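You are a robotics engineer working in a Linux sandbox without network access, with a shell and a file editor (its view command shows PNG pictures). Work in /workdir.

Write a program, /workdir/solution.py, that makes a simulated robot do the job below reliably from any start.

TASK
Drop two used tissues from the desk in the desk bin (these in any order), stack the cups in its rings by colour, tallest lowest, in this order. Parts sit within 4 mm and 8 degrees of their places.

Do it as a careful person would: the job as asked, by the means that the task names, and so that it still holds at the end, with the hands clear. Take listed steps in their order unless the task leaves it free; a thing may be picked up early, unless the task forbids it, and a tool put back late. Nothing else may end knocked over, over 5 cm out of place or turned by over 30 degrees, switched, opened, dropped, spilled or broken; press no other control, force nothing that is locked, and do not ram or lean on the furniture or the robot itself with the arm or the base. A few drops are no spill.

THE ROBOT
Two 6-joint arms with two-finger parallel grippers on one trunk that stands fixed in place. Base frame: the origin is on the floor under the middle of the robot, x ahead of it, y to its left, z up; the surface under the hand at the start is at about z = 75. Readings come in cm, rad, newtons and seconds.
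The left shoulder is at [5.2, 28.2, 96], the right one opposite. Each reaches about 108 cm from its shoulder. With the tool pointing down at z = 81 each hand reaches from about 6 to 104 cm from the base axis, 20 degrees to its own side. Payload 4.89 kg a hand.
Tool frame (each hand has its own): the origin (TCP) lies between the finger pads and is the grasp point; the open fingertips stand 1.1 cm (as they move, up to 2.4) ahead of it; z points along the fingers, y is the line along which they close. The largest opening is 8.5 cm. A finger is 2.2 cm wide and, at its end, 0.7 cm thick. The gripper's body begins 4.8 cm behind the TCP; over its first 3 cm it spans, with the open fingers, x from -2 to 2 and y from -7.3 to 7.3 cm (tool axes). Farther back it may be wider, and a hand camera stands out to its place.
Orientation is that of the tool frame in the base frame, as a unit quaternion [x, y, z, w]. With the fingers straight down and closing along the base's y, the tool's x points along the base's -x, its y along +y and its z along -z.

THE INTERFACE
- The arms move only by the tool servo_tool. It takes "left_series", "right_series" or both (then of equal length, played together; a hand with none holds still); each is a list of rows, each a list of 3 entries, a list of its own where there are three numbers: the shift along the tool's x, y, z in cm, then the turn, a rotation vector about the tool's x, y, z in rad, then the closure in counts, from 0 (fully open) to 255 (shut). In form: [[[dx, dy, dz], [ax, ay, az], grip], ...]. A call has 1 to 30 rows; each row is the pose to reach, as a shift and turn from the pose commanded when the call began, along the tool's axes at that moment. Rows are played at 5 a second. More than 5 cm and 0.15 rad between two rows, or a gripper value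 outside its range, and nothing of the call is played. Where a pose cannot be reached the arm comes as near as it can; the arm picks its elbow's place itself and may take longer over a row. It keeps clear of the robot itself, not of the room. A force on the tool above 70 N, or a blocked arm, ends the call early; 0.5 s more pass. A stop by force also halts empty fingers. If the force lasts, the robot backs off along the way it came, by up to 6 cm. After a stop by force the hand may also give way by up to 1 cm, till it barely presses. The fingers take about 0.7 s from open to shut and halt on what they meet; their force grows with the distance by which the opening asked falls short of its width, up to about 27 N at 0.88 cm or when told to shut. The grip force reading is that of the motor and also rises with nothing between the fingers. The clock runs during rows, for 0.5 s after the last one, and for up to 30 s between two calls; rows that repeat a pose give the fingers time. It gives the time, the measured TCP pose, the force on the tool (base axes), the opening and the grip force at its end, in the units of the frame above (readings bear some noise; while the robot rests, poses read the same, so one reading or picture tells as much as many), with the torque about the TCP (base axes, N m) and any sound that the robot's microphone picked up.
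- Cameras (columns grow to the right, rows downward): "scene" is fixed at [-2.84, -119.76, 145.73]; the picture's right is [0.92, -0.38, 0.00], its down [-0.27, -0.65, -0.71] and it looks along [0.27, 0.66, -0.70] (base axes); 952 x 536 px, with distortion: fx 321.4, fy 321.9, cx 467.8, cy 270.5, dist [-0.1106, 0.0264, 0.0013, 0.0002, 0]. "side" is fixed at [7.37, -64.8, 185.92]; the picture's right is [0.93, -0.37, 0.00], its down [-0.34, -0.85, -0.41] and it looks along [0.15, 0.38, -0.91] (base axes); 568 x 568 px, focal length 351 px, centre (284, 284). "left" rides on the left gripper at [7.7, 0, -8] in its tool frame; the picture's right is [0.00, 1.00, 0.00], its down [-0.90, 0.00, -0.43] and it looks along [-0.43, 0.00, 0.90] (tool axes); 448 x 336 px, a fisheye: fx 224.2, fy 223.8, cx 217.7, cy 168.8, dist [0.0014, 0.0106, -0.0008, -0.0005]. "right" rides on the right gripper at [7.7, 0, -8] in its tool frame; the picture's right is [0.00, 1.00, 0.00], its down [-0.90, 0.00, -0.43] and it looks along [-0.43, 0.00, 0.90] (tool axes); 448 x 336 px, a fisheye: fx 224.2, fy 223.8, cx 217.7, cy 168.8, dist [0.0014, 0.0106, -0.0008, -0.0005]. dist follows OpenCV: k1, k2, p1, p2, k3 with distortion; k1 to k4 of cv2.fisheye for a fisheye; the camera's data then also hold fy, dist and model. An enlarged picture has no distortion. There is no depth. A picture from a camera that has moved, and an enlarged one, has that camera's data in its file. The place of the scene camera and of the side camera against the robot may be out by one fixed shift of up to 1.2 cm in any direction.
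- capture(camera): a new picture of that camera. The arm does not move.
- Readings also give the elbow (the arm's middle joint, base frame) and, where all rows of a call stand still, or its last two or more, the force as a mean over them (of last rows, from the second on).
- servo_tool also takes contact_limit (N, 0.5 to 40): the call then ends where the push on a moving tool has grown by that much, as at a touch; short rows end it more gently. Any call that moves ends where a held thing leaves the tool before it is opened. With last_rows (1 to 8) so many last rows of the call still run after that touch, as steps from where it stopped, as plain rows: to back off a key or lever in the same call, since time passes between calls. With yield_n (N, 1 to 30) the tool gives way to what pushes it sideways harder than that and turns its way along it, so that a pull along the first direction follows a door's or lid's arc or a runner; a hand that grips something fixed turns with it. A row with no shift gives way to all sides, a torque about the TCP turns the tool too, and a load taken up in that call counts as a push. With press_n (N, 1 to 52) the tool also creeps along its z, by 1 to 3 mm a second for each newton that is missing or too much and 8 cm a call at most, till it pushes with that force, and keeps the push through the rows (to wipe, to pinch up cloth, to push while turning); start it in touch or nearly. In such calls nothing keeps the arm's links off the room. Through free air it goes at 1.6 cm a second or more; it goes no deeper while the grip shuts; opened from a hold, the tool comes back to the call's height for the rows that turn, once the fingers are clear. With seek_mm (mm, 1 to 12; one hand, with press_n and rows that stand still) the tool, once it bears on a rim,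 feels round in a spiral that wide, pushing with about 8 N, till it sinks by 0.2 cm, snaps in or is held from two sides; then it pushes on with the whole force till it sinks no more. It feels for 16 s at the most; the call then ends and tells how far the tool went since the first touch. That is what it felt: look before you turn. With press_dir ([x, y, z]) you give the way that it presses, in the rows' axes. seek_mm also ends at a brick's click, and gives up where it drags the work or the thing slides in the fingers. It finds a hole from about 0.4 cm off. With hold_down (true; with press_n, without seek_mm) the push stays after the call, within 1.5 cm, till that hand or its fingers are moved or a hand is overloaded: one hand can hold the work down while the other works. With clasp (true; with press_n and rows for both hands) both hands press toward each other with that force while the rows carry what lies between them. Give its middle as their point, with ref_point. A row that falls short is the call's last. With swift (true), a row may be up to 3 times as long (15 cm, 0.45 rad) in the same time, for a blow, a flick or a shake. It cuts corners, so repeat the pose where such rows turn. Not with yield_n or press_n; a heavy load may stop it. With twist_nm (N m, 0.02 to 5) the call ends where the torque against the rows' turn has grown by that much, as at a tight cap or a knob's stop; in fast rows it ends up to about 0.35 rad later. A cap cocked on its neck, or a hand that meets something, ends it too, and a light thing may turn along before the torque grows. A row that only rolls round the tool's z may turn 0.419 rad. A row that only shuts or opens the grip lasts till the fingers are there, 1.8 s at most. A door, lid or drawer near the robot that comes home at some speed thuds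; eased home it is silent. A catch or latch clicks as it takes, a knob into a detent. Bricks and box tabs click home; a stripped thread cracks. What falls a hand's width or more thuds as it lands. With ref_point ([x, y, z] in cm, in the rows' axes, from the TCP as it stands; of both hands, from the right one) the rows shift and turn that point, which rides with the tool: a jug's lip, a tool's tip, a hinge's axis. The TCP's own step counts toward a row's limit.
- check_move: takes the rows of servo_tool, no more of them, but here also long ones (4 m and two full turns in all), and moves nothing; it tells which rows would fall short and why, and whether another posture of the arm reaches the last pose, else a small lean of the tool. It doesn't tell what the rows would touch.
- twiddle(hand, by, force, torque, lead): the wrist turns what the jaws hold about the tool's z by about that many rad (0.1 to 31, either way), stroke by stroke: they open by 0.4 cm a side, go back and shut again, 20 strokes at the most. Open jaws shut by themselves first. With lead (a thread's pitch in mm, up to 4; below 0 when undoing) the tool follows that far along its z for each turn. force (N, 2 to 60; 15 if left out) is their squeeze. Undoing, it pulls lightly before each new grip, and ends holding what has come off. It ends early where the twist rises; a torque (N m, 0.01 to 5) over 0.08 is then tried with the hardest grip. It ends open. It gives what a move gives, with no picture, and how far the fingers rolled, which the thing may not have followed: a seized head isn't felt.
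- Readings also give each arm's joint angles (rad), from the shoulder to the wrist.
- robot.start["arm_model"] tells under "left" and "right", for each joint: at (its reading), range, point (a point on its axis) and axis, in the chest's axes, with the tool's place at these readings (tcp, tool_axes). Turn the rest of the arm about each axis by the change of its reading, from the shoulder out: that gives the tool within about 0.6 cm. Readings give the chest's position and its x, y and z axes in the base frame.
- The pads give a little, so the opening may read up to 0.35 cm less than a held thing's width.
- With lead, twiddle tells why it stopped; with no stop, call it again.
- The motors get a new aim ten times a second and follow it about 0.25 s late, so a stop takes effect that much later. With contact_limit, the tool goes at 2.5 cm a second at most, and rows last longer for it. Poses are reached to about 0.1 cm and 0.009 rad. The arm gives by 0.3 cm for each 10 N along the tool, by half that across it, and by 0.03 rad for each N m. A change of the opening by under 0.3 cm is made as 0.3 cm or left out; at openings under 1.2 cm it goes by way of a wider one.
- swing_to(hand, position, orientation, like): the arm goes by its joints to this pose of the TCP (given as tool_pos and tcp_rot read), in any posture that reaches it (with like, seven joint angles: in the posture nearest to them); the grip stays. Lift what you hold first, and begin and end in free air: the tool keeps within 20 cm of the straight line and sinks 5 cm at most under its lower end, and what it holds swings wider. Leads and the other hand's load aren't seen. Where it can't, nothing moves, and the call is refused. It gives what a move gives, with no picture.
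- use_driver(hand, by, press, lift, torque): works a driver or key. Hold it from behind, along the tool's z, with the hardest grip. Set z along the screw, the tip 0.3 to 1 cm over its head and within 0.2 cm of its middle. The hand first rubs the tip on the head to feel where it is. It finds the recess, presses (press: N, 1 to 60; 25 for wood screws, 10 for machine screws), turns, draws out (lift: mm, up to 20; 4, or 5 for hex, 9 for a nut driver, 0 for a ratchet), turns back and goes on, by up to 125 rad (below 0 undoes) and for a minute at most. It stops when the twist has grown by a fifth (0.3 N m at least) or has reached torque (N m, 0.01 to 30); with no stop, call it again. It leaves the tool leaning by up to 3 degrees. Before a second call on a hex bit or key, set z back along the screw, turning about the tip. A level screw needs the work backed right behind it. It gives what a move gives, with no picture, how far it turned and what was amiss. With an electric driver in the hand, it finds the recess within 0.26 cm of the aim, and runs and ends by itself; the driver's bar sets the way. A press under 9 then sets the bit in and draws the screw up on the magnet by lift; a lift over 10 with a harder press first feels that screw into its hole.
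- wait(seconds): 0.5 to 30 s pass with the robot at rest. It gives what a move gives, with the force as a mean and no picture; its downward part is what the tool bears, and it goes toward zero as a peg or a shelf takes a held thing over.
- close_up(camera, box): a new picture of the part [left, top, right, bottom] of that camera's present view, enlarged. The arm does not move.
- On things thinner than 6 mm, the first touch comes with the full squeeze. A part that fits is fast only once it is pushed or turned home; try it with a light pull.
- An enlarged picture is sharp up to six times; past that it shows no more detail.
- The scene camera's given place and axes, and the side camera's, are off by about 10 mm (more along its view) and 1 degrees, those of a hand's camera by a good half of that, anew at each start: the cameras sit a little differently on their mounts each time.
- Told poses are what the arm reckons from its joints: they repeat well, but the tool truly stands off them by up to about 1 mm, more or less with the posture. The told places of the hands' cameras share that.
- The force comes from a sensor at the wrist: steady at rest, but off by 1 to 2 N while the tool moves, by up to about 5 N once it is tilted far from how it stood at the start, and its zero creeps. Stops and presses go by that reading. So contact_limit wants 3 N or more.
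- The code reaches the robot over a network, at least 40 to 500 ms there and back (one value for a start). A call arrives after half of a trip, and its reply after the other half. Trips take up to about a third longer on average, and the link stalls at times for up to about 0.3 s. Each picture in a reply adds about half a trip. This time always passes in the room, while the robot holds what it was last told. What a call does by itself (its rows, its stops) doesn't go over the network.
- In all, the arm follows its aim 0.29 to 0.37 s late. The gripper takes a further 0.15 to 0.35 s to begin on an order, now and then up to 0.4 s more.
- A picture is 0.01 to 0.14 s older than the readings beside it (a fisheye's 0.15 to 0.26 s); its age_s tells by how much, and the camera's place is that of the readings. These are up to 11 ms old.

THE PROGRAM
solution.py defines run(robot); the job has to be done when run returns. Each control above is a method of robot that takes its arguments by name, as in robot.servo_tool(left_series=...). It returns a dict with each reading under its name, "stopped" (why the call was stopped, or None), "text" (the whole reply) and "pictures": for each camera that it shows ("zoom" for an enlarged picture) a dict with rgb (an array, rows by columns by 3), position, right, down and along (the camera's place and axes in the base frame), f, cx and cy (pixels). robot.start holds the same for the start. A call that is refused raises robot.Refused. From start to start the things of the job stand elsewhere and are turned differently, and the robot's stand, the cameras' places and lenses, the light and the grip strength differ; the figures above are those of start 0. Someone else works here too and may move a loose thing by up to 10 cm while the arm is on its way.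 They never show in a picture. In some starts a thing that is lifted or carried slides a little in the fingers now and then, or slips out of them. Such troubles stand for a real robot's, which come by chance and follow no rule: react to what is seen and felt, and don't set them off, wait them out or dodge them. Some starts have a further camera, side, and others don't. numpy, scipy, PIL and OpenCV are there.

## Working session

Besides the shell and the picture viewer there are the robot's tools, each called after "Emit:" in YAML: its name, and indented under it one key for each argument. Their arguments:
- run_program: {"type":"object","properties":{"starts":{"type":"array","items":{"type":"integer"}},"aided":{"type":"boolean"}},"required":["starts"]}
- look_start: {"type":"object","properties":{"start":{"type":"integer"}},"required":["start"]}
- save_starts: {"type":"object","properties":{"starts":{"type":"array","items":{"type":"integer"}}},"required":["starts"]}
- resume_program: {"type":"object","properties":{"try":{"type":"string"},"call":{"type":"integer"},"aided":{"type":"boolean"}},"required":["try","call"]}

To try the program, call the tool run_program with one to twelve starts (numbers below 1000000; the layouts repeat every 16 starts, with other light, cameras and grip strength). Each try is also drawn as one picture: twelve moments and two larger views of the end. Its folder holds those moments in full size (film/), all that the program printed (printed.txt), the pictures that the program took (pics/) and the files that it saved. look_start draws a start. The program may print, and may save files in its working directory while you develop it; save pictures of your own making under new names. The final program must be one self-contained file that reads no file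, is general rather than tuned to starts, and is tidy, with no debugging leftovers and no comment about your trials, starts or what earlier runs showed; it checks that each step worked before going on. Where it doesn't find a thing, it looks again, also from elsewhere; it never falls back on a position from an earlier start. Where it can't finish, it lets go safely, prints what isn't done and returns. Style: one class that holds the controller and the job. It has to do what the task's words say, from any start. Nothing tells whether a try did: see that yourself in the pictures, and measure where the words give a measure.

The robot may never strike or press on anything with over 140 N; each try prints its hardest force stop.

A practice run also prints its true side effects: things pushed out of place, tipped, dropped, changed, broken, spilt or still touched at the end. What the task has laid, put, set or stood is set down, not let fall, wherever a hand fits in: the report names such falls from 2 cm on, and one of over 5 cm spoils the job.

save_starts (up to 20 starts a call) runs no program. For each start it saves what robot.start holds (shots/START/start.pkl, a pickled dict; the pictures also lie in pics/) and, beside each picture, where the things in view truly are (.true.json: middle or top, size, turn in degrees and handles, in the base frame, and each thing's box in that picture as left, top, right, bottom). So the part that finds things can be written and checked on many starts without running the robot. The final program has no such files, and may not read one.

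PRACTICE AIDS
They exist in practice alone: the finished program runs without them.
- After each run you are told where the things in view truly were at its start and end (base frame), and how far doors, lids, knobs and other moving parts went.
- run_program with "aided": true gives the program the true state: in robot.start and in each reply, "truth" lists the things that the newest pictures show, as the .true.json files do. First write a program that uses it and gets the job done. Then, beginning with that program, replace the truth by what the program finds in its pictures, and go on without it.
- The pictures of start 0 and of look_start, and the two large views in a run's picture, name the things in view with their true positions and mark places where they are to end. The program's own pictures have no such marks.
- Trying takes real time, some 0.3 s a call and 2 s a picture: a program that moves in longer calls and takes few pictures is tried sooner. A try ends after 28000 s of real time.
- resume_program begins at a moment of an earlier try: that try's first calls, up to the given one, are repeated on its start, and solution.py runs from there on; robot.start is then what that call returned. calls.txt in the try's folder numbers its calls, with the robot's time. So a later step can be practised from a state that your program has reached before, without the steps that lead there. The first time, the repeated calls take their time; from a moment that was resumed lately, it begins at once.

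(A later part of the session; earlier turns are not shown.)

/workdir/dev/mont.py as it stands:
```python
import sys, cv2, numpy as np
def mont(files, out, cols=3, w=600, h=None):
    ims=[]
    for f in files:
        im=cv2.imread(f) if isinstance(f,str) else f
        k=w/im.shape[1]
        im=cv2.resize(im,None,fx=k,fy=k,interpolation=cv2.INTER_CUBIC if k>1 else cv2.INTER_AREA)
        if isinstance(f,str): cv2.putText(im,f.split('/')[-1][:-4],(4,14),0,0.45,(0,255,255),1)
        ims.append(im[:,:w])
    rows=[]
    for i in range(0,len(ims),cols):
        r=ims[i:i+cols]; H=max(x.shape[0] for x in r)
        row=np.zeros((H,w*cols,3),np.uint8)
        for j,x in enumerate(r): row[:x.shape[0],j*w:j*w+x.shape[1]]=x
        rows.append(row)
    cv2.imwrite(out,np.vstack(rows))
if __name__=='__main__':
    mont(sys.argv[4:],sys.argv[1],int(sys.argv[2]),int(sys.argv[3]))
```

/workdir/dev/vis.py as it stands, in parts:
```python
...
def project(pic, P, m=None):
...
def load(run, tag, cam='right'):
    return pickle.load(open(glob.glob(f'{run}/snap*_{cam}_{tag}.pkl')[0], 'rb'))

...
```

```bash
cd /workdir; R=$(ls -d runs/*/ | tail -1); cat $R/log.txt | cut -c1-700; python3 dev/mont.py v/a.png 8 240 $(ls $R/pics/*.png | grep -v 000_ | tail -16); cat > dev/t4.py <<'E'
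import sys; sys.path.insert(0,'dev')
from vis import *
from mont import mont
R=sys.argv[1]; ims=[]
for k in (0,2,3):
    d=load(R,f'shape{k}','side'); pic=d['pic']; p=np.array(d['st']['right_tool_pos']); A=Rot.from_quat(d['st']['right_tcp_rot']).as_matrix()
    ax=A[:,1] if k<3 else A[:,0]
    U,V=np.meshgrid(np.arange(-12,12,0.04),np.arange(19,-4,-0.04))
    uv=project(pic,p+U[...,None]*ax-V[...,None]*A[:,2]).astype(np.float32)
    im=cv2.remap(pic['rgb'],uv[...,0],uv[...,1],cv2.INTER_CUBIC)[:,:,::-1]
    im=(255*(im/255.)**0.5).astype(np.uint8).copy()
    for u in range(-12,12,2): cv2.line(im,(int((u+12)/.04),0),(int((u+12)/.04),600),(0,0,255) if u==0 else (0,160,160),1)
    for v in range(-4,19,2): cv2.line(im,(0,int((19-v)/.04)),(600,int((19-v)/.04)),(0,0,255) if v==0 else (0,160,160),1)
    ims.append(im)
mont(ims,'v/b.png',3,600)
E
python3 dev/t4.py $R
```

```text
down t 26.7 [49.01, 39.38, 77.57] F [0.2, -0.2, 0.5] open 8.52 gf 0.1 None
shut t 31.9 [49.01, 39.38, 77.57] F [0.2, -0.3, 0.3] open 0.16 gf 37.7 None
up t 36.2 [48.94, 39.45, 100.03] F [-0.3, -0.4, -0.4] open 0.16 gf 38.0 None
[{'name': 'used tissue', 'centre': [49.2, 39.5, 98.4], 'corners': [[56.1, 39.9, 98.8], [54.7, 45.0, 94.7], [41.5, 40.2, 99.2], [45.6, 34.1, 98.0]], 'top_z': 102.0, 'own_corners': [[44.2, 39.0, 101.5], [47.6, 33.7, 97.0], [54.2, 38.6, 102.0], [54.7, 45.0, 94.7]], 'lies_open': 0.36}, {'name': 'used tissue', 'centre': [47.6, 22.3, 76.7], 'corners': [[54.2, 15.8, 75.6], [55.6, 26.3, 75.5], [39.4, 29.7, 75.0], [40.7, 17.9, 75.2]], 'top_z': 79.7, 'own_corners': [[39.4, 29.7, 75.0], [43.0, 20.9, 77.2], [53.2, 15.5, 78.1], [51.9, 25.0, 78.3]], 'lies_open': 0.61}]
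over t 40.7 [48.64, 4.63, 99.89] F [0.2, 0.1, 0.2] open 0.16 gf 37.1 None
in t 48.5 [48.67, 4.72, 82.94] F [-0.4, -0.4, 0.3] open 0.16 gf 37.5 None
open t 52.2 [48.68, 4.71, 82.96] F [-0.3, -0.6, 0.3] open 6.53 gf 0.1 None
[{'name': 'used tissue', 'centre': [48.7, 4.3, 77.5], 'corners': [[55.9, 4.5, 77.1], [53.8, 11.1, 76.2], [40.8, 5.0, 77.8], [45.6, -1.4, 77.9]], 'top_z': 80.7, 'own_corners': [[43.6, 3.0, 79.7], [47.1, -1.9, 77.6], [54.5, 3.5, 80.7], [53.8, 11.1, 76.2]], 'lies_open': 0.41}, {'name': 'used tissue', 'centre': [47.6, 22.3, 76.7], 'corners': [[54.2, 15.8, 75.6], [55.6, 26.3, 75.5], [39.4, 29.7, 75.0], [40.7, 17.9, 75.2]], 'top_z': 79.7, 'own_corners': [[39.4, 29.7, 75.0], [43.0, 20.9, 77.2], [53.2, 15.5, 78.1], [51.9, 25.0, 78.3]], 'lies_open': 0.61}]
down t 62.3 [47.66, 22.37, 80.82] F [0.1, -0.2, 0.4] open 8.52 gf 0.0 stopped in row 4 (left hand): the force on the tool changed by as much as was asked; the commanded pose now lies on the row's line, as far along as the tool got
shut t 65.8 [47.66, 22.36, 80.85] F [-0.2, -0.8, 0.3] open 0.0 gf 28.0 None
up t 69.8 [47.53, 22.38, 100.0] F [-0.2, -0.4, -0.3] open 0.0 gf 27.1 None
[{'name': 'used tissue', 'centre': [48.7, 4.3, 77.5], 'corners': [[55.9, 4.5, 77.1], [53.8, 11.1, 76.2], [40.8, 5.0, 77.8], [45.6, -1.4, 77.9]], 'top_z': 80.7, 'own_corners': [[43.6, 3.0, 79.7], [47.1, -1.9, 77.6], [54.5, 3.5, 80.7], [53.8, 11.1, 76.2]], 'lies_open': 0.41}, {'name': 'used tissue', 'centre': [47.4, 22.5, 76.4], 'corners': [[54.5, 16.0, 75.5], [55.5, 26.7, 75.6], [39.2, 30.2, 75.0], [40.1, 18.1, 75.3]], 'top_z': 79.0, 'own_corners': [[39.2, 30.2, 75.0], [42.6, 21.0, 77.1], [53.5, 15.8, 78.0], [51.6, 25.0, 77.8]], 'lies_open': 0.65}]
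over t 73.2 [48.7, 4.61, 99.92] F [-0.1, 0.0, 0.2] open 0.0 gf 26.7 None
in t 81.0 [48.66, 4.7, 83.04] F [0.0, 0.0, 0.4] open 0.0 gf 27.3 None
open t 84.3 [48.65, 4.76, 83.05] F [-0.1, -0.4, 0.5] open 6.53 gf 0.1 None
[{'name': 'used tissue', 'centre': [48.7, 4.3, 77.5], 'corners': [[55.9, 4.5, 77.1], [53.8, 11.1, 76.2], [40.8, 5.0, 77.8], [45.6, -1.4, 77.9]], 'top_z': 80.7, 'own_corners': [[43.6, 3.0, 79.7], [47.1, -1.9, 77.6], [54.5, 3.5, 80.7], [53.8, 11.1, 76.2]], 'lies_open': 0.41}, {'name': 'used tissue', 'centre': [47.4, 22.5, 76.4], 'corners': [[54.5, 16.0, 75.5], [55.5, 26.7, 75.6], [39.2, 30.2, 75.0], [40.1, 18.1, 75.3]], 'top_z': 79.0, 'own_corners': [[39.2, 30.2, 75.0], [42.6, 21.0, 77.1], [53.5, 15.8, 78.0], [51.6, 25.0, 77.8]], 'lies_open': 0.65}]
```

View /workdir/v/a.png

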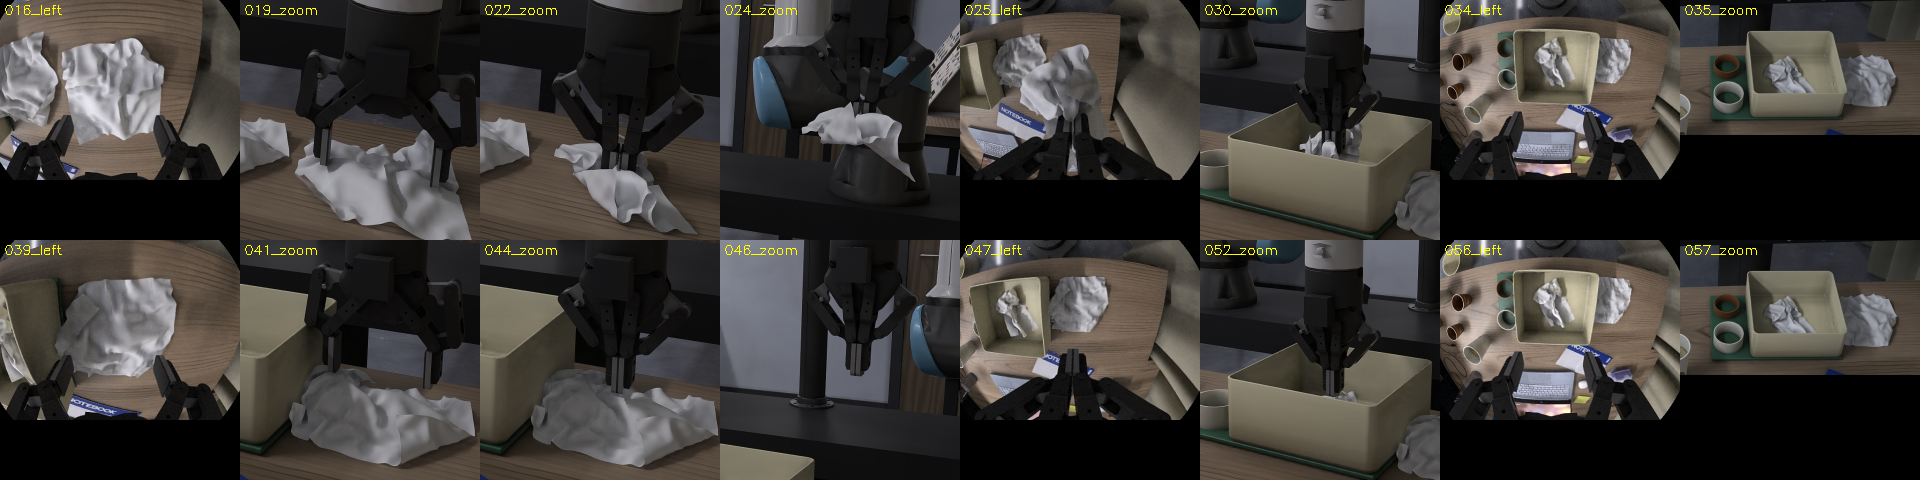

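View /workdir/v/b.png

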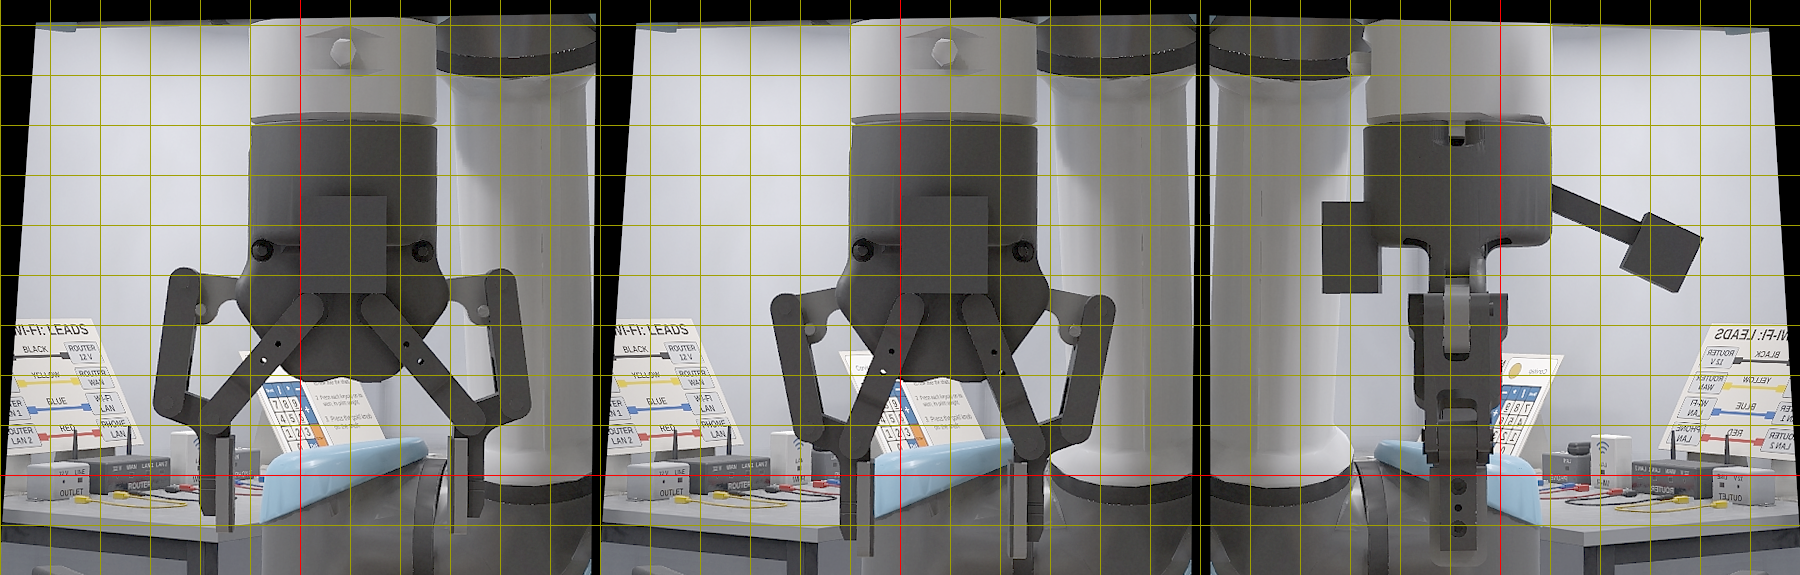

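```bash
cd /workdir; cat > dev/aided.py <<'E'
import numpy as np, cv2, pickle
from scipy.spatial.transform import Rotation as Rot
def log(*a):
    open('log.txt', 'a').write(' '.join(str(x) for x in a) + '\n')
def down(yaw): return (Rot.from_euler('z', yaw) * Rot.from_quat([0, 1, 0, 0])).as_matrix()
class J:
    def __init__(s, r):
        s.r = r; s.st = dict(r.start); s.grip = {'left': 0, 'right': 0}; s.yaw = {'left': 0., 'right': 0.}; s.T = []; s.truth(r.start)
    def truth(s, rep):
        new = [t for t in rep.get('truth', []) if any(w in t['name'] for w in ('cup', 'tissue', 'bin'))]
        free = list(s.T)
        pairs = sorted(((np.linalg.norm(np.subtract(t['centre'], o['centre'])), i, j) for i, t in enumerate(new) for j, o in enumerate(s.T) if o['name'] == t['name']))
        ui, uj = set(), set()
        for d, i, j in pairs:
            if i in ui or j in uj: continue
            ui.add(i); uj.add(j); o = s.T[j]
            if d > 0.5 or abs(o.get('tilt', 0) - new[i].get('tilt', 0)) > 2: log('      *', o['name'], o['centre'], '->', new[i]['centre'], 'tilt', new[i].get('tilt'), 't', s.st['t'])
            o.update(new[i])
        s.T += [t for i, t in enumerate(new) if i not in ui]
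    def look(s, h):
        s.truth(s.r.capture(camera=h))
    def move(s, h, p=None, yaw=None, grip=None, step=4.0, hold=0, tag='', **kw):
        if grip is not None: s.grip[h] = grip
        while True:
            p0 = np.array(s.st[h + '_tool_pos']); R0 = Rot.from_quat(s.st[h + '_tcp_rot']).as_matrix(); y0 = s.yaw[h]
            p = p0 if p is None else np.array(p, float); yaw = y0 if yaw is None else yaw
            n = int(max(1, np.ceil(np.linalg.norm(p - p0) / step), np.ceil(abs(yaw - y0) / 0.13)))
            m = min(n, 20)
            rows = [[list(R0.T @ (p - p0) * k / n), list(Rot.from_matrix(R0.T @ down(y0 + (yaw - y0) * k / n)).as_rotvec()), s.grip[h]] for k in range(1, m + 1)]
            if m == n: rows += [rows[-1]] * hold
            rep = s.r.servo_tool(**{h + '_series': rows}, **kw); s.st.update(rep)
            R = Rot.from_quat(s.st[h + '_tcp_rot']).as_matrix(); a = np.arctan2(-R[0, 1], R[1, 1]); ye = y0 + (yaw - y0) * m / n
            s.yaw[h] = a + 2 * np.pi * np.round((ye - a) / 2 / np.pi)
            if tag or rep['stopped']: log(tag, s.st['t'], s.st[h + '_tool_pos'], round(np.degrees(s.yaw[h])), 'F', s.st[h + '_wrist_force'], 'open', s.st[h + '_opening'], s.st[h + '_finger_force'], (rep['stopped'] or '')[:70], rep.get('sound', ''))
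            extra = [l for l in rep['text'].split('\n') if not l.startswith(('t:', 'left_', 'right_', 'chest', 'left joints', 'right joints', 'stopped'))]
            if extra: log('   TEXT', extra)
            if m == n or rep['stopped']: return rep
    def outline(s, w):
        tip = np.interp(w, [0, 3, 5.4, 7, 8.5], [2.4, 2.35, 2.05, 1.65, 1.1])
        q = [(1.1, w / 2, -tip), (1.1, w / 2 + 1.35, 0.5 - tip), (0, w / 2 + 3.15, 4.3 - tip), (1.4, w / 2 + 3.15, 4.3 - tip), (2, w / 2 + 1, 4.5 - tip), (1.4, 6.9, 7), (2, 2, 4.8), (2, 4.5, 6), (2.7, 2.7, 10)]
        P = [(a * x, b * y, z) for x, y, z in q for a in (1, -1) for b in (1, -1)]
        P += [(x, y, 8.3) for x in (-5.5, 6.5, 8.2, 9.9) for y in (-1.7, 0, 1.7)]
        return np.array(P) * [1, 1, -1]
    def clear(s, p, yaw, ws, skip):
        P = p + np.vstack([s.outline(w) for w in ws]) @ down(yaw).T
        b = s.get('bin')[0]; a = np.radians(b['yaw']); E = np.array([[np.cos(a), np.sin(a)], [-np.sin(a), np.cos(a)]])
        q = np.abs((P[:, :2] - b['centre'][:2]) @ E.T - [-4.4, 0]) - 10.1
        c = np.maximum(np.where(q.max(1) > 0, np.linalg.norm(np.maximum(q, 0), axis=1), q.max(1)), P[:, 2] - b['foot_top_z'][1]).min()
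        obs = [(t['centre'][:2], t['size'][0] / 2 + .15, t['foot_top_z'][1]) for t in s.get('cup')]
        obs += [(b['centre'][:2] + 11 * E[0] + y * E[1], 3.5, 79) for y in (5, -5)]
        for xy, r, top in obs:
            if skip and np.linalg.norm(np.subtract(xy, p[:2])) < 2: continue
            c = min(c, np.maximum(np.linalg.norm(P[:, :2] - xy, axis=1) - r, P[:, 2] - top).min())
        return c
    def best(s, h, p, ws, skip=True):
        p = np.array(p, float)
        head = np.arctan2(p[1] - (42 if h == 'left' else -42), p[0] - 6) + (0.25 if h == 'left' else -0.25)
        ys = head + np.radians(np.arange(-150, 151, 5))
        c = np.array([s.clear(p, y, ws, skip) for y in ys])
        k = np.argmax(np.minimum(c, 2) - 0.2 * abs(ys))
        log('  clearance', round(c[k], 2), round(np.degrees(ys[k])))
        return ys[k]
    def get(s, w): return [t for t in s.T if w in t['name']]
    def frame(s):
        b = s.get('bin')[0]; a = np.radians(b['yaw'])
        return np.array(b['centre'][:2]), np.array([[np.cos(a), np.sin(a)], [-np.sin(a), np.cos(a)]]), b['centre'][2] - 79.6
    def run(s):
        s.move('right', [38, -25, 116]); s.look('right')
        s.move('left', [38, 38, 116]); s.look('left')
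        h = 'left'
        for t in sorted(s.get('tissue'), key=lambda t: t['centre'][1]):
            for k in range(3):
                xy = t['centre'][:2]; yaw = s.best(h, [*xy, 77.6], [8.5, 4], False)
                s.move(h, [*xy, 98], yaw, grip=0)
                s.move(h, [*xy, 87]); s.look(h)
                if np.linalg.norm(np.subtract(xy, t['centre'][:2])) > 1: log('MOVED'); s.move(h, [*xy, 98]); continue
                s.move(h, [*xy, 77.6], step=.5, contact_limit=4, tag='down')
                s.move(h, grip=255, hold=4, tag='shut')
                s.move(h, [*xy, 96], step=2, tag='up'); s.look(h)
                if s.st[h + '_opening'] < 0.05: log('LOST'); continue
                c, E, dz = s.frame(); mid = c - 4.4 * E[0]
                s.move(h, [*mid, 96], step=3, tag='over'); s.look(h)
                if s.st[h + '_opening'] < 0.05: log('LOST'); continue
                c, E, dz = s.frame(); mid = c - 4.4 * E[0]
                s.move(h, [*mid, 96], step=3)
                s.move(h, [*mid, 84], step=1, contact_limit=4, tag='in')
                s.move(h, grip=60, hold=4); s.move(h, [*mid, 104]); s.look(h)
                break
        s.move(h, [30, 52, 112], 0)
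        h = 'right'
        for k, t in enumerate(sorted(s.get('cup'), key=lambda t: -t['size'][2])):
            w = k < 2
            for j in range(3):
                if t['tilt'] > 20: log('TIPPED'); break
                xy = t['centre'][:2]; top = t['foot_top_z'][1]; H = t['size'][2]; up = -0.5 if w else 0.2
                yaw = s.best(h, [*xy, top + up], [8.5, 6.5] if w else [7.5, 5.3])
                s.move(h, [*xy, 100], yaw, grip=0 if w else 30)
                s.move(h, [*xy, top + 4]); s.look(h)
                if np.linalg.norm(np.subtract(xy, t['centre'][:2])) > .3: log('MOVED'); s.move(h, [*xy, 100]); continue
                s.move(h, [*xy, top + up], step=.5, contact_limit=4)
                s.move(h, grip=60 if w else 100, hold=4, tag=f'grip{k}')
                s.move(h, [*xy, 100], step=2, tag='up'); s.look(h)
                if s.st[h + '_finger_force'] < .8: log('LOST'); continue
                c, E, dz = s.frame(); g = c + 11 * E[0] + (5 if w else -5) * E[1]
                rim = [87.3, 90.6, 81.8, 84.2, 86.5][k] + dz
                yaw = s.best(h, [*g, rim + up], [8.2, 6.5] if w else [6.8, 5.3])
                s.move(h, [*g, 100], yaw, step=3, tag='over'); s.look(h)
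                if s.st[h + '_finger_force'] < .8: log('LOST'); continue
                c, E, dz = s.frame(); g = c + 11 * E[0] + (5 if w else -5) * E[1]
                off = np.array(s.st[h + '_tool_pos']) - t['centre'] - [0, 0, H / 2]; log('  off', off.round(2), t['tilt'])
                s.move(h, [*(g + off[:2]), 100], step=3)
                s.move(h, [*(g + off[:2]), rim + off[2] - 0.3], step=.5, contact_limit=3, tag='put')
                s.move(h, grip=10 if w else 50, hold=4); s.move(h, [*g, 101]); s.look(h)
                break
def run(robot): J(robot).run()
E
cp dev/aided.py solution.py
```

```text
(no output)
```

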